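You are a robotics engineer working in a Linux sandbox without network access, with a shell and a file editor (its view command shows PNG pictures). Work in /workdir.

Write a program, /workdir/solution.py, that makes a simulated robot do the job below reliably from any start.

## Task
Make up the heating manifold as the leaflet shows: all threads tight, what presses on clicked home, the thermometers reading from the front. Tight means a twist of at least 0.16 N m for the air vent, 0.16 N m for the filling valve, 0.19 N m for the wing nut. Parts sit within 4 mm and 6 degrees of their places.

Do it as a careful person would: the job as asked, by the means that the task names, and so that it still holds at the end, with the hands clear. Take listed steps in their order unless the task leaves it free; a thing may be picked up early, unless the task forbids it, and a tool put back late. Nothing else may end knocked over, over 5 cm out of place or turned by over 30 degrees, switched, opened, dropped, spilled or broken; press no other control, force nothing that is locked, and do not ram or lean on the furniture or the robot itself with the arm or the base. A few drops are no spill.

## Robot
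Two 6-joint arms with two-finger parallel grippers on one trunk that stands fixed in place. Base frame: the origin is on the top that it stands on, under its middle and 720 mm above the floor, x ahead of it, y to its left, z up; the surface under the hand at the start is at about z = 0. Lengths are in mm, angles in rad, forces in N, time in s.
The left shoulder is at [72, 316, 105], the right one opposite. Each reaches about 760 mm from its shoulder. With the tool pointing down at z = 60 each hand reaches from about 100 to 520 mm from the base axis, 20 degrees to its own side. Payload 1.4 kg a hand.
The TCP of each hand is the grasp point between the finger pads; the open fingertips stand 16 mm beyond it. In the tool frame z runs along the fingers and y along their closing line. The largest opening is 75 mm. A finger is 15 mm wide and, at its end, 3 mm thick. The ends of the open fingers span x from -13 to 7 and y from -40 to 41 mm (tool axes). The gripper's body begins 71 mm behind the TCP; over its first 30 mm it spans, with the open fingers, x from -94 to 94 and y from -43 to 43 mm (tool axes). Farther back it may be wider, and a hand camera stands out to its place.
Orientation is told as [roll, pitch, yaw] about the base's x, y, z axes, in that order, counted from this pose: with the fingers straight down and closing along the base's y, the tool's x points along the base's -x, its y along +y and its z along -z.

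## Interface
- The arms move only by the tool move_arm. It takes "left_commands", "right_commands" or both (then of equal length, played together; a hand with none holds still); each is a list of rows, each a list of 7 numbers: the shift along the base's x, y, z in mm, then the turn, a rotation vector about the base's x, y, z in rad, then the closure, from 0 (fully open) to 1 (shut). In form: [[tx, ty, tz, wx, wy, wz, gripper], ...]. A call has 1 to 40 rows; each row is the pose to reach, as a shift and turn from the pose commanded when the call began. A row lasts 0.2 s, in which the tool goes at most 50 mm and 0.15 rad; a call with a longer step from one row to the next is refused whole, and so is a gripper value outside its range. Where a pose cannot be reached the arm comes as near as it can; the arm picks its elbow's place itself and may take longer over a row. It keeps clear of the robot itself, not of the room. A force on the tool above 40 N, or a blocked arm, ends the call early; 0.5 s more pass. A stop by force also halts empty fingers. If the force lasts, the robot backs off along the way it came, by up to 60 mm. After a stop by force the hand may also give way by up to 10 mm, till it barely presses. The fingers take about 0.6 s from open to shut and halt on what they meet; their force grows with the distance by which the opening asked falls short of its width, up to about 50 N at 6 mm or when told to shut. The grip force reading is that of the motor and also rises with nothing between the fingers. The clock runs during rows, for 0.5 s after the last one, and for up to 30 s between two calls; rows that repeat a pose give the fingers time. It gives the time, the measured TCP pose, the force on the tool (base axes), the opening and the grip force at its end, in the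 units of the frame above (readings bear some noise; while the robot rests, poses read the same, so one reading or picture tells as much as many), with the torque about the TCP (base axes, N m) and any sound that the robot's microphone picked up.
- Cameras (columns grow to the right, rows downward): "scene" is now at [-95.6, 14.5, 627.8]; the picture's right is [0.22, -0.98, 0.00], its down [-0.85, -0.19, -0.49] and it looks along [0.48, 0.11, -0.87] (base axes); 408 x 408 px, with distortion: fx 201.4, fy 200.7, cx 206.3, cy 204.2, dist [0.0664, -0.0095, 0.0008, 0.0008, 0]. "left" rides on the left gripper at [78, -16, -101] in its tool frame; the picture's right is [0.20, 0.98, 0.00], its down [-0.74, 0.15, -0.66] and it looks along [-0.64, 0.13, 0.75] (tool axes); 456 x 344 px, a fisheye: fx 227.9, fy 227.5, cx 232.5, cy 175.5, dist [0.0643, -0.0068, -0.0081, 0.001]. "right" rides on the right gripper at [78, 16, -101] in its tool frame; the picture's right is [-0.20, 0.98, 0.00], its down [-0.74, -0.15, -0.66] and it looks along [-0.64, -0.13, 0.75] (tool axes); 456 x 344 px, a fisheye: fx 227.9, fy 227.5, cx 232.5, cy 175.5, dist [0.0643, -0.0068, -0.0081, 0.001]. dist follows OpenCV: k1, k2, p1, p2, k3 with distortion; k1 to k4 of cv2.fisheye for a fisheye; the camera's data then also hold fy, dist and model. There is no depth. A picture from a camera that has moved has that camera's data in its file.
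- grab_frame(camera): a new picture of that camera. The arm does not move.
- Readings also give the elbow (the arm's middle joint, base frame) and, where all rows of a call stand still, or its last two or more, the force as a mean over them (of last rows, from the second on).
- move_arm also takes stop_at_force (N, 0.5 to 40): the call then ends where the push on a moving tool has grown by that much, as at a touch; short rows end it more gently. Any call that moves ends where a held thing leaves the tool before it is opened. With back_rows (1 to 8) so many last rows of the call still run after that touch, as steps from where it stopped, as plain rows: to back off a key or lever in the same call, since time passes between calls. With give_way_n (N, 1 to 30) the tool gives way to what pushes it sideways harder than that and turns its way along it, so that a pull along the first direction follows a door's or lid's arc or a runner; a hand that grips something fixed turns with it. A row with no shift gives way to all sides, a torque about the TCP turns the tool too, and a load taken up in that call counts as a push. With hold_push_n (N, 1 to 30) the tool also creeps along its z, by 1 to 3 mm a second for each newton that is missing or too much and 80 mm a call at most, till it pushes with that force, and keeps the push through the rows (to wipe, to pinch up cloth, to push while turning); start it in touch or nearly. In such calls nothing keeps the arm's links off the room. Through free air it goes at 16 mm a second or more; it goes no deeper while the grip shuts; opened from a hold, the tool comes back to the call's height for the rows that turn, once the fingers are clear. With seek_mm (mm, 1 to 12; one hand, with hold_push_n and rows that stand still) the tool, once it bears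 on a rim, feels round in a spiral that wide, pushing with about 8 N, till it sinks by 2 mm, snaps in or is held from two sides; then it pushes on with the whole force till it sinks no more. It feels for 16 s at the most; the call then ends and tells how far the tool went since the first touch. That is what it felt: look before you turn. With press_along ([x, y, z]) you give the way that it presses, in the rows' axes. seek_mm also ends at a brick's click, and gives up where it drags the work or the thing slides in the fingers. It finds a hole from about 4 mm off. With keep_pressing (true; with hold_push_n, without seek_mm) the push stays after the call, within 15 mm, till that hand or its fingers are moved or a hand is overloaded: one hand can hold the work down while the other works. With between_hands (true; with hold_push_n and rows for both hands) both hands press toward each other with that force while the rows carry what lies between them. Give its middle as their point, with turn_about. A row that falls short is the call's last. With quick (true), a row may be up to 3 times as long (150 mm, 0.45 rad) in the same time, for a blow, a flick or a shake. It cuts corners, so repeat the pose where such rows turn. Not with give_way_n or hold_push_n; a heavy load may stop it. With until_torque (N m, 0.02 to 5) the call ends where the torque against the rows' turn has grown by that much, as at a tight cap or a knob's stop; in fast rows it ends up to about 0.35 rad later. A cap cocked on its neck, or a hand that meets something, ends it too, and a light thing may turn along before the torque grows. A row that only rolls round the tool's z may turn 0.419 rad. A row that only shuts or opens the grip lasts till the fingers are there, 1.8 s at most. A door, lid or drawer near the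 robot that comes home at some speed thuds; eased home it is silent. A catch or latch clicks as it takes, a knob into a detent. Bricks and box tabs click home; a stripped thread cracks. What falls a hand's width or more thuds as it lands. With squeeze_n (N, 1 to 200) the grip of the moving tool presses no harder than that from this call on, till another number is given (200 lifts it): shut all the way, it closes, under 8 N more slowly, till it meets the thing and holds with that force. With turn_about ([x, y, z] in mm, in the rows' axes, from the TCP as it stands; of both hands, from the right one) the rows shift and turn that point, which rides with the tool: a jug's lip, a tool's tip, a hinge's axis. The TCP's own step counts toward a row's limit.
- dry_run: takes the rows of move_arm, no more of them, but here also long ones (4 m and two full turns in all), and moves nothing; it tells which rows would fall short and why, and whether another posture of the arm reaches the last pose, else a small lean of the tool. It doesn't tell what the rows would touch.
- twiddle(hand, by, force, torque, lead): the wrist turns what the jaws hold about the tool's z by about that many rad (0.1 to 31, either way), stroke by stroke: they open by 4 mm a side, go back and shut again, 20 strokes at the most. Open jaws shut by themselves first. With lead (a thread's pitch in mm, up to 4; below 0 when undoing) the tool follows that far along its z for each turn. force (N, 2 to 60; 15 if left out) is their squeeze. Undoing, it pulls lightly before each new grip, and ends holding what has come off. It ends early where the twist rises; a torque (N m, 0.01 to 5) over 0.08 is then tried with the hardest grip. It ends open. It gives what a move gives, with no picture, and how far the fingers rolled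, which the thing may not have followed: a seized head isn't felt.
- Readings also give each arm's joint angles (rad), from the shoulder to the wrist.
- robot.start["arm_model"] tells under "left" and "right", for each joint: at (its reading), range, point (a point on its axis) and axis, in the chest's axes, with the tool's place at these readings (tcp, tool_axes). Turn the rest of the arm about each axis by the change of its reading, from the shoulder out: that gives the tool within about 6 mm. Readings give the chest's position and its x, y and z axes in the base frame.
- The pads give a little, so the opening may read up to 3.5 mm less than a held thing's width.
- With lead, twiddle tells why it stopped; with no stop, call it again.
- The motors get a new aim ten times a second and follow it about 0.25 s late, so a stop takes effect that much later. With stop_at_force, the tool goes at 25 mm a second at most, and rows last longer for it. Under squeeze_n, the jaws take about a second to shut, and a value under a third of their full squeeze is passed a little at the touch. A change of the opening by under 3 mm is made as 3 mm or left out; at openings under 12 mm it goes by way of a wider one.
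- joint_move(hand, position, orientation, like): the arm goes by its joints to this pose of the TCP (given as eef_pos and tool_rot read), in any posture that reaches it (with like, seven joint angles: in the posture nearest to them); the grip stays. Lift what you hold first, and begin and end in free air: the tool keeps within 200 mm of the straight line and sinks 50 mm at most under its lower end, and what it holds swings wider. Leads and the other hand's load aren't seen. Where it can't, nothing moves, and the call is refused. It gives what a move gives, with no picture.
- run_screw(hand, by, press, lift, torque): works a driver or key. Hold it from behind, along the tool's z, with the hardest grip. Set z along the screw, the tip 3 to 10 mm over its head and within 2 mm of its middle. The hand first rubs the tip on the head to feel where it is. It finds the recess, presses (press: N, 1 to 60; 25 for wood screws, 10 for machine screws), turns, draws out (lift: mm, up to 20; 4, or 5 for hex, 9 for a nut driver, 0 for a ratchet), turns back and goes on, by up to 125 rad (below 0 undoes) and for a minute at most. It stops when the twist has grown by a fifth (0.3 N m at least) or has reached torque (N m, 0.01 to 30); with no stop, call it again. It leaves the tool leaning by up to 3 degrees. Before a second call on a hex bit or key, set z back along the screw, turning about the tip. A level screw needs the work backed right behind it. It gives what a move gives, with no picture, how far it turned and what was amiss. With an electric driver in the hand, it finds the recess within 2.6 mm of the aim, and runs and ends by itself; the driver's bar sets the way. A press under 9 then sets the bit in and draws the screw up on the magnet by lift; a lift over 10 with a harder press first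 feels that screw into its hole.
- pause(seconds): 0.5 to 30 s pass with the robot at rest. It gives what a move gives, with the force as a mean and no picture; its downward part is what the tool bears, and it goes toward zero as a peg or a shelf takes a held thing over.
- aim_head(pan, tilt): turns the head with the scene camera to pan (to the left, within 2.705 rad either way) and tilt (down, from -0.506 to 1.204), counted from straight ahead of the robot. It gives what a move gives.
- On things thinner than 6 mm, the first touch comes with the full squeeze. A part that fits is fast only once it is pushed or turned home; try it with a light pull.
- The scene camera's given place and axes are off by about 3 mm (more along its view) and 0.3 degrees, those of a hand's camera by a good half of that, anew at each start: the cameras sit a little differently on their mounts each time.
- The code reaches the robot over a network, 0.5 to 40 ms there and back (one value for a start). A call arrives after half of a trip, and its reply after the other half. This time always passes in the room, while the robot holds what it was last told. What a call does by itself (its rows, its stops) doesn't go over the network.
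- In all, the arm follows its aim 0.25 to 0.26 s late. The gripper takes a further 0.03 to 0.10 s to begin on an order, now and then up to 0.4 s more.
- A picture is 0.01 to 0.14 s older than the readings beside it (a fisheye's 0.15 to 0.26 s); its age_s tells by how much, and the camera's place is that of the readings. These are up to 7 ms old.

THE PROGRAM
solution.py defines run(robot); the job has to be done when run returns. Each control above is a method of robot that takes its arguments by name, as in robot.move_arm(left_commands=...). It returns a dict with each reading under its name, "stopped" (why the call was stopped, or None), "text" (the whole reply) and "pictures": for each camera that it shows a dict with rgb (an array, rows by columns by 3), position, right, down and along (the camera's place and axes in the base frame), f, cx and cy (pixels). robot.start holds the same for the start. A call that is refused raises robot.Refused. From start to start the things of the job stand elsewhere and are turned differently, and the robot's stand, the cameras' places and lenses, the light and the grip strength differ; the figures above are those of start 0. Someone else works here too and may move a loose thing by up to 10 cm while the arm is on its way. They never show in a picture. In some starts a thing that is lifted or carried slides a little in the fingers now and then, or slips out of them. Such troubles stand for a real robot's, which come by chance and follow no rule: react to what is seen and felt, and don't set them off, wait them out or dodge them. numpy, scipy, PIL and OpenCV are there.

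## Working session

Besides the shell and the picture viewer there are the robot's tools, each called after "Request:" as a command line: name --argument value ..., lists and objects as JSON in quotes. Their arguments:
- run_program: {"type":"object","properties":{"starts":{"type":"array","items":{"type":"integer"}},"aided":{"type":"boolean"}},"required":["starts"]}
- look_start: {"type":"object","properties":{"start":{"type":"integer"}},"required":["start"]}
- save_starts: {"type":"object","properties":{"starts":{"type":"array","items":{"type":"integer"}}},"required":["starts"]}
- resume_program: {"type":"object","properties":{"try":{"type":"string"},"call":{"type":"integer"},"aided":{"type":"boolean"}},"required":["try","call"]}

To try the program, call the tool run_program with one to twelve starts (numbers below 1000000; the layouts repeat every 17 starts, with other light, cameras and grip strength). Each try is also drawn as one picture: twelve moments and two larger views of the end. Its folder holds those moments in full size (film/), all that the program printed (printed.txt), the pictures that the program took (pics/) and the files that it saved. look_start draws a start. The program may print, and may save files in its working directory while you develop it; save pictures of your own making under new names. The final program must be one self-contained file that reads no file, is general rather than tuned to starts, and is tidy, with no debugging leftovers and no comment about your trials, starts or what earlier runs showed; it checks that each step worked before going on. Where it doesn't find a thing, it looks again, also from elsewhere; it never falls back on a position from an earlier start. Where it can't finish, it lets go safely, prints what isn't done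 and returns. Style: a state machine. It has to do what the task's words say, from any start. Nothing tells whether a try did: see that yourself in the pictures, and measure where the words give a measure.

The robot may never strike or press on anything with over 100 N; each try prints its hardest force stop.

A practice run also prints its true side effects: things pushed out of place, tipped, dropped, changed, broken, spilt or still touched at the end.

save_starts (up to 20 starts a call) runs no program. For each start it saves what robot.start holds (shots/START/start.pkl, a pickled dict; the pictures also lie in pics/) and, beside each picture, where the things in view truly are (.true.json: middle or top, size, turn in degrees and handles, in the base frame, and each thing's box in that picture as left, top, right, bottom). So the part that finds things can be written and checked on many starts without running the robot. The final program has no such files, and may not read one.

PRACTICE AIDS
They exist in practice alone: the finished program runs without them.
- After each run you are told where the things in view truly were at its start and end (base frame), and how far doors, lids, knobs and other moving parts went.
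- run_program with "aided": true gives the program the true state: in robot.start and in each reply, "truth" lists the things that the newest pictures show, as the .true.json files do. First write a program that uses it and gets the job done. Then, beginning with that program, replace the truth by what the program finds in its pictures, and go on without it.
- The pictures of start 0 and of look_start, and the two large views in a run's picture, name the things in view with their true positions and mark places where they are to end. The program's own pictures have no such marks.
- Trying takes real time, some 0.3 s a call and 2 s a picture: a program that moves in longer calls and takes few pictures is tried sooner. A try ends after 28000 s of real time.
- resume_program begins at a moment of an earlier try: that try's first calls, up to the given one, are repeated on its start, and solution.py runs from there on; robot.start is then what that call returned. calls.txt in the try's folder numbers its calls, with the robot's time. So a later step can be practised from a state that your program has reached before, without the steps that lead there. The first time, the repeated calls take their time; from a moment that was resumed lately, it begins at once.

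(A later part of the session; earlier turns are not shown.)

```bash
cd /workdir; cat src/a_geom.py src/c_parts.py
```

```text
"""Assembles a four-circuit heating manifold with two arms.

The job is a state machine (class Job) that walks through the steps of the leaflet. Every step is
look -> plan -> pick -> fit -> check. Parts are found and measured by fitting their solid models to the
pictures; moves are planned on an exact model of the arms and corrected with the hand cameras.
Lengths are in mm, angles in rad. A pose is a 4 x 4 matrix.
"""
import functools
import itertools
import math
from math import cos, pi, sin

import cv2
import numpy as np

# ---------------------------------------------------------------------------------------------- poses

EX, EY, EZ = np.eye(3)


def unit(v):
    v = np.asarray(v, float)
    return v / (np.linalg.norm(v, axis=-1, keepdims=True) + 1e-12)


def length(v):
    return float(np.linalg.norm(v))


def wrap(a, period=2 * pi):
    return (a + period / 2) % period - period / 2


def rotation(w):
    return cv2.Rodrigues(np.asarray(w, float).reshape(3, 1))[0]


def rotation_vector(R):
    s = np.array([R[2, 1] - R[1, 2], R[0, 2] - R[2, 0], R[1, 0] - R[0, 1]]) / 2
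    angle = math.atan2(length(s), (R[0, 0] + R[1, 1] + R[2, 2] - 1) / 2)
    if angle > 3.1:
        return cv2.Rodrigues(np.ascontiguousarray(R[:3, :3]))[0].ravel()
    return unit(s) * angle


def pose(p=(0, 0, 0), R=None):
    T = np.eye(4)
    T[:3, 3] = p
    if R is not None:
        T[:3, :3] = R
    return T


def shift(x=0.0, y=0.0, z=0.0):
    return pose((x, y, z))


def spin(axis, angle):
    return pose(R=rotation(np.asarray(axis, float) * angle))


def inverse(T):
    R = np.swapaxes(T[..., :3, :3], -1, -2)
    out = np.zeros_like(T)
    out[..., :3, :3] = R
    out[..., :3, 3] = -(R @ T[..., :3, 3:])[..., 0]
    out[..., 3, 3] = 1
    return out


def apply(T, points):
    return np.asarray(points, float) @ np.swapaxes(T[..., :3, :3], -1, -2) + (
        T[:3, 3] if T.ndim == 2 else T[..., None, :3, 3])


def nudged(T, step):
    """T shifted by step[:3] and turned about its own origin by step[3:], both in the outer axes."""
    return pose(T[:3, 3] + step[:3], rotation(step[3:]) @ T[:3, :3])


def difference(A, B):
    """The step that nudges B into A."""
    return np.r_[A[:3, 3] - B[:3, 3], rotation_vector(A[:3, :3] @ B[:3, :3].T)]


def heading(v):
    return math.atan2(v[1], v[0])


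def angle_between(a, b):
    return math.atan2(length(np.cross(a, b)), float(np.dot(a, b)))


def ramp(x, low, high):
    return np.clip((x - low) / (high - low), 0, 1)




def spread_out(points, count, apart=0.0):
    """At most count of the points, each as far as can be from those before it, and at least apart."""
    chosen, gap = [0], np.full(len(points), np.inf)
    while len(chosen) < count:
        gap = np.minimum(gap, np.linalg.norm(points - points[chosen[-1]], axis=1))
        if gap.max() <= apart:
            break
        chosen.append(int(np.argmax(gap)))
    return points[chosen]


# ------------------------------------------------------------------------------ the parts and the hand
# A part's frame has its origin in the middle of its underside and z up, as it sits in the finished manifold.
# The manifold's frame lies on the table between the two bars, with x away from the robot.

PLATE_TOP, RAIL_TOP, STUD_TOP = 4.0, 21.0, 81.0
BAR_X, STUD_Y, END_Y, UNIT_X = 55.0, 120.0, 160.0, 114.3
CIRCUITS = (75.0, 25.0, -25.0, -75.0)
BAR_BOTTOM, BAR_TOP, BLOCK_TOP = 3.0, 39.0, 42.0
CLAMP_UNDER, CLAMP_TOP = 14.0, 17.0


def plate_solids():
    top = PLATE_TOP
    solids = [box(-90, 145, -150, 150, 0, top, GREY), box(30, 80, -100, 100, top, top + 0.1, RED),
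              box(-80, -30, -100, 100, top, top + 0.1, BLUE)]
    for y in (-STUD_Y, STUD_Y):
        solids += [box(-84, 84, y - 10, y + 10, top, RAIL_TOP, DARK), barrel(4, RAIL_TOP, STUD_TOP, STEEL, y=y)]
        solids += [box(x - 3.5, x + 3.5, y - 10, y + 10, RAIL_TOP, 37.8, DARK) for x in (-78.4, -31.7, 31.7, 78.4)]
    for s in (-1, 1):
        solids += [box(UNIT_X + 22.8 * s, UNIT_X + 25.5 * s, -58.5, 58.5, top, 10.3, DARK),
                   box(UNIT_X - 22.8, UNIT_X + 22.8, 55.8 * s, 58.5 * s, top, 10.3, DARK)]
    return solids


def bar_solids(colour, spigot):
    solids = [prism(chamfered(18, 18, 5) + (0, 21), 1, -133, 133, STEEL)]
    for s in (-1, 1):
        solids += [prism(chamfered(21, 21, 4.8) + (0, 21), 1, 133 * s, 181.7 * s, colour),
                   barrel(5.1, BLOCK_TOP, 51.7, BRASS, y=END_Y * s)]
    for y in CIRCUITS:
        solids += [barrel(spigot, BAR_TOP, 47.3, BRASS, y=y)]
        solids += moved([barrel(12.3, 18, 26, BRASS, sides=6), barrel(10.2, 26, 37.4, BRASS)],
                        shift(0, y, 21) @ spin(EY, -pi / 2))
    return solids + moved([barrel(14, 181.7, 200, BRASS, sides=6)], shift(z=21) @ spin(EX, -pi / 2))


def unit_solids():
    wall, top = (np.insert(chamfered(22 - e, 55 - e, 2), 2, z, 1) for e, z in ((0, 31.6), (1.1, 32.7)))
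    return [prism(wall[:, :2], 2, 0, 31.6, WHITE), Solid(wall, top, WHITE), box(-8, 8, -40, 40, 32.7, 33, DARK)]


def clamp_solids():
    return [box(-78, 78, -10, 10, CLAMP_TOP - 0.4, CLAMP_TOP, DARK), barrel(5, CLAMP_TOP, CLAMP_TOP + 0.05, HOLE),
            box(-77.9, 77.9, -9.9, 9.9, CLAMP_UNDER, CLAMP_TOP - 0.4, ANY)] + [
            box(x - 1, x + 1, -9.9, 9.9, 0, CLAMP_UNDER, ANY) for x in (-76.9, 76.9)]


def nut_solids():
    wing = np.array([(7, 1.3), (15.9, 4.7), (21.9, 14), (21.4, 20), (19.5, 22), (14.2, 21.6), (7, 10.2)])
    return [barrel(8.5, 0, 10.6, STEEL)] + [prism(wing * (s, 1), 0, -1.3, 1.3, STEEL) for s in (-1, 1)]


def turned(colour, *profile):
    """A round body whose outline runs through these pairs of radius and height."""
    return [barrel(r0, z0, z1, colour, top=r1) for (r0, z0), (r1, z1) in zip(profile, profile[1:])]


def thermometer_solids(colour):
    return ([barrel(10, 0, 10.8, ANY)] + turned(colour, (20, 10.8), (20, 24.4), (18.5, 25.9))
            + [barrel(17.3, 25.9, 26.1, WHITE)])


METER = turned(RED, (13.9, 0), (13.9, 16.4), (12, 18.3)) + [barrel(7.8, 18.3, 54, ANY), barrel(8.4, 54, 56.2, RED)]
ACTUATOR = ([barrel(17.8, 0, 9.7, GREY)] + turned(WHITE, (17.2, 9.7), (20, 12.4), (20, 42.8), (16.7, 46.1))
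            + [barrel(10.5, 46.1, 49, BLUE)])
VALVE = [barrel(13.7, 0, 21.4, BRASS, sides=6), barrel(14.9, 23.6, 42.2, BLUE)]
VENT = ([barrel(13, 0, 12.4, BRASS, sides=6)] + turned(BRASS, (13.3, 12.4), (16.5, 15.6), (16.5, 47.1), (14.8, 48.8))
        + [barrel(4.7, 48.8, 57, DARK)])
LEAFLET = Shape(moved([box(0, 303, -211, 211, -3, 0, WHITE)], spin(EY, -pi / 3)), 6)


def grasp(point, azimuth, tilt, depth, roll=0.0):
    """The tool pose that has this point of a part between the pads, depth behind the fingertips."""
    return (shift(*point) @ spin(EZ, azimuth) @ pose(R=TOOL_DOWN) @ spin(EY, tilt) @ spin(EX, roll)
            @ shift(depth / 4 - 2, 0, depth - FINGERTIP))


class Kind:
    """One sort of part: its shape, how it can lie, where it can be held, and how it is joined.

    keys are points with a telling colour, patches its red and blue pieces. holds are (point, azimuth of the closing line, width, depth); the azimuth
    is None where the part is round. turns is the number of ways round that it may sit, entry how deep it goes onto
    its place, and lean the tilt of its axis when it lies on its side.
    """

    def __init__(self, name, count, solids, keys, holds, joint, turns, entry, lean=None, weight=0.6):
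        self.name, self.count, self.keys, self.joint, self.entry = name, count, keys, joint, entry
        self.shape, self.weight = Shape(solids, 1.5 if lean else 2.5), weight
        self.size = self.shape.high - self.shape.low
        self.middle = np.array([0, 0, self.size[2] / 2])
        self.skin = self.shape.skin(260)
        self.patches = [self.shape.skin(80, list(run)) for colour, run in
                        itertools.groupby(range(len(solids)), lambda k: solids[k].colour) if colour in (RED, BLUE)]
        self.round = holds[0][1] is None
        self.turns = np.array([spin(EZ, 2 * pi * k / turns) for k in range(turns)])
        self.alike = self.round and turns > 1
        self.rests = [np.eye(4)]
        if lean:
            lying = spin(EY, lean) @ shift(z=-self.middle[2])
            self.rests.append(shift(z=-apply(lying, self.shape.corners)[:, 2].min()) @ lying)
        self.hull = spread_out(np.vstack([self.shape.corners[::3], self.skin[0]]), 150, 7)
        self._list_grasps(holds)

    def _list_grasps(self, holds):
        """Tool poses in the part's frame. Those that differ only by a turn of a round part share a family.

        A loose grasp takes a lying part from any side, or a long one askew; it is only good for fetching a far part.
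        first is the first grasp of each family, steeper the family that is one step nearer to the part's axis.
        """
        rows, steps, around = [], 18 if len(self.rests) > 1 else 8, np.arange(24) * pi / 12
        for (point, azimuth, width, depth), k in itertools.product(holds, range(-steps, steps + 1)):
            family = len(rows)
            for a in around if azimuth is None else (azimuth, azimuth + pi):
                G = grasp(point, a, k * pi / 24, depth)
                if self.round or self.shape.distance(apply(G, hand_balls('right', width + 5)[:, :3])).min() > 0:
                    rows.append((G, width, family if self.alike else len(rows), False))
        point, azimuth, _, depth = holds[0]
        if len(self.rests) > 1:
            point, depth, azimuths, rolls = apply(self.rests[1], self.middle), 6, around, (0, -0.15, 0.15)
        else:
            azimuths, rolls = () if self.round else (azimuth, azimuth + pi), (-0.45, -0.3, -0.15, 0.15, 0.3, 0.45)
        for a, tilt, roll in itertools.product(azimuths, 0.855 * np.sin(np.linspace(-1.4, 1.4, 15)), rolls):
            G = inverse(self.rests[-1]) @ grasp(point, a, tilt, depth, roll)
            p = apply(inverse(G), self.skin[0])
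            width = 2 * math.ceil(np.abs(p[(np.abs(p[:, 0]) < 30) & (p[:, 2] < FINGERTIP + 2), 1]).max())
            lift = max(0.0, 1 - apply(self.rests[-1] @ G, hand_balls('right', width + 16)[:8, :3])[:, 2].min())
            if width < OPEN - 14 and lift < 4:
                rows.append((inverse(self.rests[-1]) @ shift(z=lift) @ self.rests[-1] @ G, width, len(rows), True))
        self.grasps, self.widths, family, self.loose = (np.array(column) for column in zip(*rows))
        _, self.first, self.family = np.unique(family, return_index=True, return_inverse=True)
        self.steeper = np.arange(len(self.first))
        if len(self.rests) > 1:
            firm = np.nonzero(~self.loose[self.first])[0]
            axes = self.grasps[self.first[firm], :3, :3]
            tilted = axes @ np.array([rotation(EY * -np.sign(round(R[2, 0], 6)) * pi / 24) for R in axes])
            self.steeper[firm] = firm[np.linalg.norm(tilted[:, None] - axes, axis=(2, 3)).argmin(1)]

    def levelled(self, T):
        """The same pose, but for a turn about the part's own axis that can't be seen."""
        if abs(T[2, 2]) > 0.7 or not (self.round or T[2, 0] > 0):
            return T
        return T @ spin(EZ, math.atan2(-T[2, 1], -T[2, 0]) if self.round else pi)


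SIDE = {'right': 1, 'left': -1}
OPEN = 75.0
FINGERTIP = 15.0
FINGER = ((14.2, -3.2, 7.1, -0.3, 2.7), (7.5, -11.8, 6.7, 0.0, 4.0), (-11.1, -28.6, 6.7, 0.9, 6.3),
          (-44.2, -56.1, 7.2, 2.4, 17.8), (-68.0, -85.0, 10.0, 3.0, 23.0))
TOOL_DOWN = np.diag([-1.0, 1.0, -1.0])
CAMERA = np.array([86.0, 17.0, -110.0])


def finger_rings(opening, s):
    """Cross-sections of a finger; FINGER lists height, back, front, inner face and thickness of each."""
    return np.array([[(back, s * (opening / 2 + inner + t * thick), z), (front, s * (opening / 2 + inner + u * thick), z)][k]
                     for z, back, front, inner, thick in FINGER
                     for k, t, u in ((0, 0, 0), (1, 0, 0), (1, 0, 1), (0, 0.8, 0))]).reshape(-1, 4, 3)


@functools.lru_cache(None)
def hand_shape(opening):
    solids = [box(-94, 16, -46, 46, -95, -68, HAND, edges=False), barrel(30, -170, -95, HAND, x=-44, edges=False)]
    for s in (-1, 1):
        rings = finger_rings(opening, s)
        solids += [Solid(rings[k], rings[k + 1], HAND, edges=k < 3) for k in range(len(rings) - 1)]
    return Shape(solids)


@functools.lru_cache(None)
def hand_balls(hand, opening):
    """Balls (x, y, z, radius in the tool's frame) that stand for the hand in tests of clearance."""
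    balls = []
    for s in (-1, 1):
        rings = finger_rings(opening, s)
        for level in (0, 1, 1.4, 1.8, 2.2, 2.6, 3, 3.5, 4):
            k = min(int(level), 3)
            a, b, c, d = rings[k] + (level - k) * (rings[k + 1] - rings[k])
            across = np.linspace(0, 1, 2 if level < 1 else 3 if level < 2 else 4)[:, None]
            balls += [(*p, 0) for p in np.vstack([a + across * (b - a), d + across * (c - d)])]
    balls += [(x, y, -81, r) for x, r in ((-91, 18), (-42, 12), (-2, 12)) for y in (r - 44, 0, 44 - r)]
    balls += [(-44, 0, z, 32) for z in (-115, -150)]
    lens = CAMERA * (1, SIDE[hand], 1)
    balls += [(*lens, 19)] + [(*(lens + t * ((-14, 0, -125) - lens)), 9) for t in (0.35, 0.65)]
    return np.array(balls)


def bar_kind(name, colour, spigot):
    return Kind(name, 1, bar_solids(colour, spigot), [((0, y, 21), colour) for y in (-157, 157)],
                [((0, 0, 21), pi / 2, 36, 8)], 'lay', 1, 19, weight=6.8)


def thermometer_kind(name, colour):
    return Kind(name, 1, thermometer_solids(colour), [((0, 0, 26), WHITE)], [((0, 0, 19), None, 40, 8)], 'press', 1, 10)


KINDS = {kind.name: kind for kind in (
    bar_kind('red bar', RED, 7.5), bar_kind('blue bar', BLUE, 11.7),
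    Kind('control unit', 1, unit_solids(), [((0, 0, 33), DARK)], [((0, 0, 22), pi / 2, 44, 10)], 'press', 2, 7, weight=2.2),
    Kind('clamp', 2, clamp_solids(), [((0, 0, 17), DARK)], [((0, 0, 15), 0, 20, 8)], 'lay', 2, 24),
    Kind('actuator', 4, ACTUATOR, [((0, 0, 27), WHITE)], [((0, 0, 28), None, 40, 9)], 'press', 24, 9, 1.58),
    thermometer_kind('red thermometer', RED), thermometer_kind('blue thermometer', BLUE),
    Kind('air vent', 1, VENT, [((0, 0, 30), BRASS)], [((0, 0, 31), None, 33, 9)], 'screw', 24, 10, 1.58),
    Kind('filling valve', 1, VALVE, [((0, 0, 33), BLUE)], [((0, 0, 32), None, 30, 8)], 'screw', 24, 10, pi / 2),
    Kind('flow meter', 4, METER, [((0, 0, 9), RED)], [((0, 0, 12.5), None, 28, 7)], 'press', 24, 9, 1.71),
    Kind('wing nut', 2, nut_solids(), [((0, 0, 5), STEEL)], [((0, 0, 16), 0, 44, 5), ((0, 0, 7), pi / 2, 17, 5)],
         'screw', 24, 20, pi / 2))}
```

```bash
cd /workdir; cat src/e_kin.py src/f_arm.py
```

```text
# ----------------------------------------------------------------------------------------- kinematics

LOWEST = np.array([-2.583, -1.535, 0.30, -1.535, 0.035, -2.059])
HIGHEST = np.array([3.019, 2.059, 3.054, 1.535, 3.106, 2.059])
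UPPER_ARM, FOREARM, CRANK = 264.0, math.hypot(245, 60), math.atan2(60, 245)
WRIST, TOOL, TOOL_OFFSET, CHEST = 74.0, 166.2, 44.0, 105.1


def arm_base(hand):
    return np.array([60.0, -300.0 * SIDE[hand], CHEST])


def forward(hand, q, links=False):
    """Tool poses for joint angles (..., 6); with links, also shoulder, elbow and the two wrist centres."""
    side, q = SIDE[hand], np.moveaxis(np.asarray(q, float), -1, 0)[..., None]
    radial = np.cos(q[0]) * EX + np.sin(side * q[0]) * EY
    across = np.cos(q[0]) * EY - np.sin(side * q[0]) * EX

    def leaning(angle):
        return np.sin(angle) * radial + np.cos(angle) * EZ

    pitch, swing, roll = q[1] + q[2] + q[3], side * (pi / 2 - q[4]), side * q[5]
    shoulder = arm_base(hand) + 20 * radial
    elbow = shoulder + UPPER_ARM * leaning(q[1])
    knuckle = elbow + FOREARM * leaning(q[1] + q[2] - CRANK)
    wrist = knuckle + WRIST * leaning(pitch)
    z, x = np.cos(swing) * leaning(pitch) + np.sin(swing) * across, leaning(pitch + pi / 2)
    x = np.cos(roll) * x + np.sin(roll) * np.cross(z, x)
    T = np.zeros(z.shape[:-1] + (4, 4))
    T[..., :3, :] = np.stack([x, np.cross(z, x), z, wrist + TOOL * z + TOOL_OFFSET * x], -1)
    T[..., 3, 3] = 1
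    return (T, np.stack([shoulder, elbow, knuckle, wrist], -2)) if links else T


def backward(hand, T):
    """Joint angles for tool poses (..., 4, 4); a pose out of reach gives an elbow angle beyond its range."""
    side, x, z = SIDE[hand], T[..., :3, 0], T[..., :3, 2]
    w = T[..., :3, 3] - TOOL * z - TOOL_OFFSET * x - arm_base(hand)
    turn = np.arctan2(w[..., 1], w[..., 0])
    c, s = np.cos(turn), np.sin(turn)
    swing = np.arcsin(np.clip(c * z[..., 1] - s * z[..., 0], -1, 1))
    pitch = np.arctan2(c * z[..., 0] + s * z[..., 1], z[..., 2]) % (2 * pi)
    u, v = np.hypot(w[..., 0], w[..., 1]) - 20 - WRIST * np.sin(pitch), w[..., 2] - WRIST * np.cos(pitch)
    bend = np.arccos(np.clip((u * u + v * v - UPPER_ARM ** 2 - FOREARM ** 2) / (2 * UPPER_ARM * FOREARM), -1, 1))
    lift = np.arctan2(u, v) - np.arctan2(FOREARM * np.sin(bend), UPPER_ARM + FOREARM * np.cos(bend))
    x0 = np.stack([np.cos(pitch) * c, np.cos(pitch) * s, -np.sin(pitch)], -1)
    roll = np.arctan2((x * np.cross(z, x0)).sum(-1), (x * x0).sum(-1))
    return np.stack([side * turn, lift, bend + CRANK, pitch - lift - bend - CRANK, pi / 2 - side * swing, side * roll], -1)


def leeway(q):
    """How far the nearest joint is from the end of its range."""
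    return np.minimum(q - LOWEST, HIGHEST - q).min(-1)


def jacobian(hand, q):
    """Shift of the TCP and turn of the tool for a unit step of each joint."""
    T = forward(hand, q + np.vstack([np.zeros(6), np.eye(6) * 1e-5]))
    return np.array([difference(step, T[0]) for step in T[1:]]).T / 1e-5


# ---------------------------------------------------------------------------------------------- an arm

STIFFNESS = np.array([80e3, 80e3, 80e3, 10e3, 10e3, 10e3])
FLEX = np.array([1.0, 1.2, 2.5, 5.0, 5.0, 5.0]) * 1e-6
FRICTION = np.array([0.005, 0.008, 0.019, 0.0215, 0.0185, 0.0145])
SCATTER = np.array([0.0013, 0.008, 0.008, 0.003, 0.0022, 0.0025])
PLAY = np.array([0.0025, 0.0015, 0.001, 0.001, 0.001, 0.0015])
USUAL_ERROR = np.r_[np.zeros(6), 0, 0, -4, 0, -0.018, 0, 0.005, 0.008, 0.008]
ERROR_SPREAD = np.r_[0.012, 0.015, 0.02, 0.05, 0.035, 0.05, 10, 10, 4, 0.01, 0.008, 0.012, 0.004, 0.008, 0.006]


class Trouble(Exception):
    """A step didn't go as planned; the state machine decides how to go on."""


def reported_pose(reply, hand):
    roll, pitch, yaw = reply[hand + '_tool_rot']
    return pose(reply[hand + '_eef_pos'], rotation(yaw * EZ) @ rotation(pitch * EY) @ rotation(roll * EX) @ TOOL_DOWN)


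def roll_pitch_yaw(T):
    R = T[:3, :3] @ TOOL_DOWN
    return [math.atan2(R[2, 1], R[2, 2]), -math.asin(R[2, 0]), math.atan2(R[1, 0], R[0, 0])]


class Arm:
    """One arm: its readings, the error of those readings, and moves that allow for the joints' friction.

    Joint angles are as the motors read them; tool poses are true ones. error holds the joints' offsets, the shift
    and turn of the trunk, and the sag of three joints.
    """

    def __init__(self, robot, hand):
        self.robot, self.hand = robot, hand
        self.error, self.sense = USUAL_ERROR.copy(), np.zeros(6)
        self.mount = self.told_mount = inverse(reported_pose(robot.start, hand)) @ Picture(robot.start['pictures'][hand]).pose
        self.q = self.aim = backward(hand, reported_pose(robot.start, hand))
        self.opening, self.adrift = OPEN, True
        self.load, self.held = None, None
        self.note(robot.start)

    def note(self, reply, aims=()):
        """Takes in the readings after a call that led through these aims."""
        q = backward(self.hand, reported_pose(reply, self.hand))
        middle, band = self.aim_for(q, 0) - q, self.friction(q)
        for aim in aims:
            step = np.clip(self.q, aim - middle - band, aim - middle + band) - self.q
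            self.sense, self.q = np.clip(self.sense + step / PLAY, -1, 1), self.q + step
        if not len(aims):
            self.sense = np.clip(self.sense + (q - self.q) / PLAY, -1, 1)
        self.q, self.reply = q, reply
        self.width, self.force = reply[self.hand + '_width'], np.array(reply[self.hand + '_force'])

    @staticmethod
    def deviation(q, error):
        fore, pitch = np.sin(q[..., 1] + q[..., 2] - CRANK), np.sin(q[..., 1:4].sum(-1))
        sag = np.zeros_like(q)
        sag[..., 1:4] = error[12:] * np.stack([np.sin(q[..., 1]) + 0.6 * fore, fore + 0.33 * pitch, pitch], -1)
        return error[:6] + sag

    def slackened(self):
        """The joint angles less the play that the last movement has left and the flex under the load."""
        return self.q - PLAY * self.sense - FLEX * self.bearing(self.q)

    def tool(self, q=None, error=None, links=False):
        q, error = self.slackened() if q is None else q, self.error if error is None else error
        T, centres = forward(self.hand, q + self.deviation(q, error), True)
        trunk = self.trunk(error)
        return (trunk @ T, apply(trunk, centres)) if links else trunk @ T

    @staticmethod
    def trunk(error):
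        return nudged(shift(z=CHEST), error[6:12]) @ shift(z=-CHEST)

    def joints(self, T):
        q = backward(self.hand, inverse(self.trunk(self.error)) @ T)
        return q - self.deviation(q, self.error)

    def near_joints(self, T):
        """Joint angles that put the TCP at T, with the tool leaning outward where the wrist can't bend far enough."""
        T = np.array(T)
        for _ in range(5):
            q = self.joints(T)
            excess = np.clip(np.maximum(q[..., 3] - HIGHEST[3] + 0.07, 0.2 * (LOWEST[2] + 0.07 - q[..., 2])), 0, 0.3)
            turn = SIDE[self.hand] * q[..., 0]
            axis = np.cross(np.stack([np.sin(turn), -np.cos(turn), 0 * turn], -1)[..., None, :], -np.eye(3))
            lean = 0.6 * excess[..., None, None]
            T[..., :3, :3] = (np.eye(3) + np.sin(lean) * axis + (1 - np.cos(lean)) * axis @ axis) @ T[..., :3, :3]
        return self.joints(T)

    def rows(self, aims, opening, step=44.0):
        """Rows for move_arm that lead from the present aim through these aims, and the aim of each row."""
        dense = [self.aim]
        for goal in aims:
            for count in itertools.count(1):
                piece = np.linspace(dense[-1], goal, count + 1)
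                T = forward(self.hand, piece)
                if (np.linalg.norm(np.diff(T[:, :3, 3], axis=0), axis=1).max() < step
                        and np.linalg.norm(np.diff(T[:, :3, :3], axis=0), axis=(1, 2)).max() < step / 230):
                    break
            dense += list(piece[1:])
        T = forward(self.hand, np.array(dense))
        steps = np.array([difference(A, T[0]) for A in T])
        for before, step in zip(steps, steps[1:]):
            if length(step[3:] - before[3:]) > pi:
                step[3:] -= 2 * pi * unit(step[3:])
        return [[*map(float, step), 1 - opening / OPEN] for step in steps[1:]], dense[1:]

    def send(self, aims, opening=None, rest=0, step=44.0, **options):
        """Leads the motors' aim through the given joint angles, then lets rest rows pass."""
        self.opening = self.opening if opening is None else float(np.clip(opening, 0, OPEN))
        aims = [np.clip(q, LOWEST + 0.004, HIGHEST - 0.004) for q in aims]
        aims += aims[-1:] * rest
        sounds = ''
        while aims:
            rows, aims = self.rows(aims, self.opening, step)
            count = next((k for k, row in enumerate(rows) if k == 40 or length(row[3:6]) > 2.9), len(rows))
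            self.note(self.robot.move_arm(**{self.hand + '_commands': rows[:count]}, **options), aims[:count])
            sounds += self.reply['text']
            if self.reply['stopped'] or 'short' in self.reply['text']:
                self.aim, self.adrift = self.q, True
                raise Trouble(f"the {self.hand} arm was stopped ({self.reply['stopped'] or 'it fell short'})")
            self.aim, aims = aims[count - 1], aims[count:]
        return sounds

    def would_pass(self, path):
        """Whether the robot's own guard lets the arm follow this path."""
        rows = self.rows(path, self.opening, 70.0)[0]
        rows = rows[::-1][::math.ceil(len(rows) / 40)][::-1]
        try:
            return 'short' not in self.robot.dry_run(**{self.hand + '_commands': rows})['text']
        except self.robot.Refused:
            return False

    def anchor(self):
        """In free air: makes the motors' aim a known one again."""
        if self.adrift:
            aim = np.clip(self.aim_for(self.q, 0), LOWEST + 0.02, HIGHEST - 0.02)
            T = forward(self.hand, aim)
            self.note(self.robot.joint_move(hand=self.hand, position=T[:3, 3].tolist(), orientation=roll_pitch_yaw(T)))
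            self.aim, self.adrift = aim, False

    def torques(self, q, force, point, torque=(0, 0, 0)):
        """The joints' torques (N mm) with which the tool exerts a force at this point of its own, and a torque."""
        lever = forward(self.hand, q)[:3, :3] @ point
        return jacobian(self.hand, q).T @ np.r_[force, np.cross(lever, force) + torque]

    def lead(self, q, force, point, torque=(0, 0, 0)):
        """How far the aim must run ahead of q for the tool to exert them without moving."""
        return self.torques(q, force, point, torque) * (1 / STIFFNESS + FLEX)

    def bearing(self, q):
        """The joints' torques that carry the load."""
        if self.load is None:
            return np.zeros(6)
        return self.torques(q, self.load.kind.weight * EZ, apply(self.held, self.load.kind.middle))

    def friction(self, q):
        """How far each joint lags behind its aim; at the shoulder this grows with the weight that it bears."""
        weight = abs(sin(q[1]) + 0.6 * sin(q[1] + q[2] - CRANK) + 0.2 * sin(q[1:4].sum()))
        return FRICTION + np.eye(6)[1] * 0.016 * weight

    def aim_for(self, q, way):
        """The aim that brings the joints to q when they move this way (-1, 0 or 1 each)."""
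        band = self.friction(q)
        return q + self.bearing(q) / STIFFNESS + way * band - 0.2 * (band - FRICTION)

    def follow(self, path, opening=None, rest=3, step=44.0, exact=False):
        """Moves along a path of postures, each joint's aim running ahead by its lag; exact takes that up before each leg."""
        aims, last, way = [], self.q, np.zeros(6)
        for q in path:
            q = q + FLEX * self.bearing(q)
            before, way = way, np.where(np.abs(q - last) > 0.004, np.sign(q - last), 0)
            aims += [self.aim_for(last, 0.8 * way)] * int(exact and (way != before).any()) + [self.aim_for(q, way)]
            last = q
        return self.send(aims, opening, rest, step)

    def jog(self, steps, extra=0.0):
        """A small move of some joints, while the others stay at rest in the middle of their friction."""
        start, way = self.q, np.sign(steps)
        count = int(np.abs(steps).max() / 0.012) + 2
        return self.send([self.aim_for(start + t * steps, way * min(1.0, 0.75 + t)) + t * way * extra
                          for t in np.linspace(0, 1, count)], rest=3)

    def raised(self, q, heights):
        """The postures with the TCP at these heights straight above that of q; far out, only shoulder and wrist move."""
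        start, postures = forward(self.hand, q)[:3, 3], np.tile(q, (len(heights), 1))
        outward = (start - arm_base(self.hand)) * (1, 1, 0)
        if length(outward) < 190:
            return backward(self.hand, np.array([shift(z=h) @ forward(self.hand, q) for h in heights]))
        outward = unit(outward)
        for _ in range(4):
            T, centres = forward(self.hand, postures, True)
            miss = start + np.outer(heights, EZ) - T[:, :3, 3]
            shoulder, knuckle = (T[:, :3, 3] - centres[:, k] for k in (0, 2))
            postures[:, 1] -= miss[:, 2] / np.maximum(shoulder @ outward, 90)
            miss = start - forward(self.hand, postures)[:, :3, 3]
            postures[:, 3] -= miss @ outward / np.maximum(-knuckle[:, 2], 150)
            postures[:, 3] = np.minimum(postures[:, 3], max(q[3], HIGHEST[3] - 0.04))
        return postures

    def correction(self, goal, point, slack):
        """Joint steps that bring the tool to goal, and the miss that remains if only the shoulder moves.

        point is the tool's point that matters most, slack what may be missed there (3 shifts, 3 turns). The shoulder
        is always free, as it makes the last way down; other joints move only where that is worth their scatter.
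        """
        lowered, offset = self.slackened(), shift(*point)
        for _ in range(3):
            lowered[1] += (goal @ offset - self.tool(lowered) @ offset)[2, 3] / self.sink(lowered, point)
        T = self.tool(lowered)
        J = jacobian(self.hand, lowered)
        J[:3] += np.cross(J[3:].T, T[:3, :3] @ point).T
        miss = difference(goal @ offset, T @ offset)
        A, b, best = J / slack[:, None], miss / slack, (np.inf, None)
        for mask in itertools.product((0, 1), (1,), (0, 1), (0, 1), (0, 1), (0, 1)):
            steps = np.linalg.solve((A.T @ A) * np.outer(mask, mask) + np.eye(6) * 50, (A.T @ b) * mask)
            noise = (np.delete(A, 2, 0) * SCATTER * mask)[:, [0, 2, 3, 4, 5]]
            cost = length(b - A @ steps) ** 2 + (noise ** 2).sum() + 0.15 * sum(mask)
            best = min(best, (cost, steps), key=lambda pair: pair[0])
        return best[1] + lowered - self.slackened(), miss

    def sink(self, q, point):
        """How far a point of the tool moves up for a unit step of the shoulder."""
        T, centres = forward(self.hand, q, True)
        return -max(float((apply(T, point) - centres[0]) @ unit(centres[0] - arm_base(self.hand))), 60.0)

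    def approach(self, goal, point, slack, above, opening=None):
        """From over goal, comes straight down till the tool is this far above it."""
        q, height = self.slackened() + self.correction(goal, point, slack)[0], (self.tool() - goal)[2, 3]
        self.follow(self.raised(q, np.linspace(height, above, int(abs(height - above) / 15) + 2)), opening, step=14.0, exact=True)

    def rise(self, height, opening=None):
        heights = np.linspace(0, height, int(height / 12) + 2)[1:]
        self.follow(self.raised(self.slackened(), heights), opening, step=16.0, exact=True)

    def steer(self, goal, point, slack, tries=6):
        """Trims the posture until lowering the shoulder alone leads to goal. Gives the miss that remains."""
        extra = np.zeros(6)
        for _ in range(tries):
            steps, miss = self.correction(goal, point, slack)
            steps[1], start = 0, self.q
            if not steps.any() or length(miss / slack) < 1:
                return miss
            self.jog(steps + PLAY * (np.sign(steps) - self.sense) * (steps != 0), extra)
            log('     jog', steps * 1000, (self.q - start) * 1000)
            stuck = (steps != 0) & ((self.q - start) * np.sign(steps) < 0.4 * np.abs(steps))
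            extra = np.where(stuck, extra + 0.18 * FRICTION, extra / 2)
        return self.correction(goal, point, slack)[1]

    def lower(self, height, point, within=1.5):
        """Lowers a point of the tool to this height with the shoulder alone; gives how far above it stays."""
        for attempt in range(3):
            above = apply(self.tool(), point)[2] - height
            if above < within or attempt == 2:
                return above
            self.jog(np.eye(6)[1] * above / -self.sink(self.q, point), 0.005 * attempt)
            log('     lower', above, '->', apply(self.tool(), point)[2] - height)

    def feel(self, force, radius):
        """Lets the robot feel round for the hole under the load, and push it in with this force."""
        self.note(self.robot.move_arm(**{self.hand + '_commands': [[0.0] * 6 + [1 - self.opening / OPEN]] * 2},
                                      hold_push_n=force, seek_mm=radius, press_along=[0, 0, -1]))
        self.aim, self.adrift = self.aim_for(self.q, 0), True
        return self.reply['text']

    def grip(self, opening, **options):
        return self.send([self.aim_for(self.q, 0)], opening, rest=3, **options)

    def look(self):
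        """A picture from the hand's camera, with the camera's true pose and the hand's own shape."""
        picture = Picture(self.robot.grab_frame(camera=self.hand)['pictures'][self.hand])
        self.q = backward(self.hand, picture.pose @ inverse(self.told_mount))
        picture.arm, picture.q, picture.opening = self, self.slackened(), self.width
        picture.update()
        return picture

    def find_mount(self, pictures):
        """Measures where the camera really sits on the hand, from how it sees the fingers."""
        steps = []
        for picture in pictures:
            shape, T = picture.hand[0]
            fit = fit_edges(picture, shape, T, information([2.5] * 3 + [0.003] * 3), ground=ANY, spans=(12, 8, 5, 3, 2))
            if fit.support > 0.7:
                steps.append(difference(inverse(fit.pose), self.mount))
        if steps:
            self.mount = nudged(self.mount, np.median(steps, 0))


class Calibration:
    """Fits the errors of both arms' readings to what their cameras have seen.

    sightings are (picture, Fit) of the plate. landmarks are parts at rest, each with the height of its middle and a
    list of (picture, ray); the rays must meet at that height. The arms share all errors but the joints' offsets.
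    """

    def __init__(self, arms):
        self.arms, self.sightings, self.landmarks = arms, [], []
        self.usual, self.spread = (np.r_[v[:6], v] for v in (USUAL_ERROR, ERROR_SPREAD))
        self.errors = self.usual.copy()

    def share(self, arm, errors):
        first = 6 * self.arms.index(arm)
        return np.r_[errors[first:first + 6], errors[12:]]

    def solve(self, plate):
        steps = self.spread * 1e-3
        for _ in range(3):
            @functools.lru_cache(None)
            def cameras(view):
                return np.array([view.arm.tool(view.q, self.share(view.arm, self.errors + step))
                                 for step in (0, *np.diag(steps))]) @ view.arm.mount

            terms = []
            for view, fit in self.sightings:
                seen = inverse(cameras(view)) @ plate
                J = np.array([difference(T, seen[0]) for T in seen[1:]]).T / steps
                spread = 4 * fit.cov + J[:, :12] @ J[:, :12].T * 0.0015 ** 2 + np.diag([0.2] * 3 + [6e-6] * 3)
                terms.append((J, difference(fit.pose, seen[0]), np.linalg.inv(spread)))
            for height, views in self.landmarks:
                T = np.array([cameras(view) for view, _ in views])
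                rays = np.einsum('neij,nj->nei', T[..., :3, :3], np.array([ray for _, ray in views]))
                p = (T[..., :3, 3] + rays * (height - T[..., 2:3, 3]) / rays[..., 2:])[..., :2]
                for spot in p - p.mean(0):
                    terms.append(((spot[1:] - spot[0]).T / steps, -spot[0], np.eye(2) / 1.3 ** 2))
            matrix = np.diag(1 / self.spread ** 2)
            vector = matrix @ (self.usual - self.errors)
            for J, miss, weight in terms:
                weight = weight / max(1.0, math.sqrt(miss @ weight @ miss / len(miss)) / 2)
                matrix, vector = matrix + J.T @ weight @ J, vector + J.T @ weight @ miss
            self.errors = self.errors + np.linalg.solve(matrix, vector)
        for arm in self.arms:
            arm.error = self.share(arm, self.errors)
```

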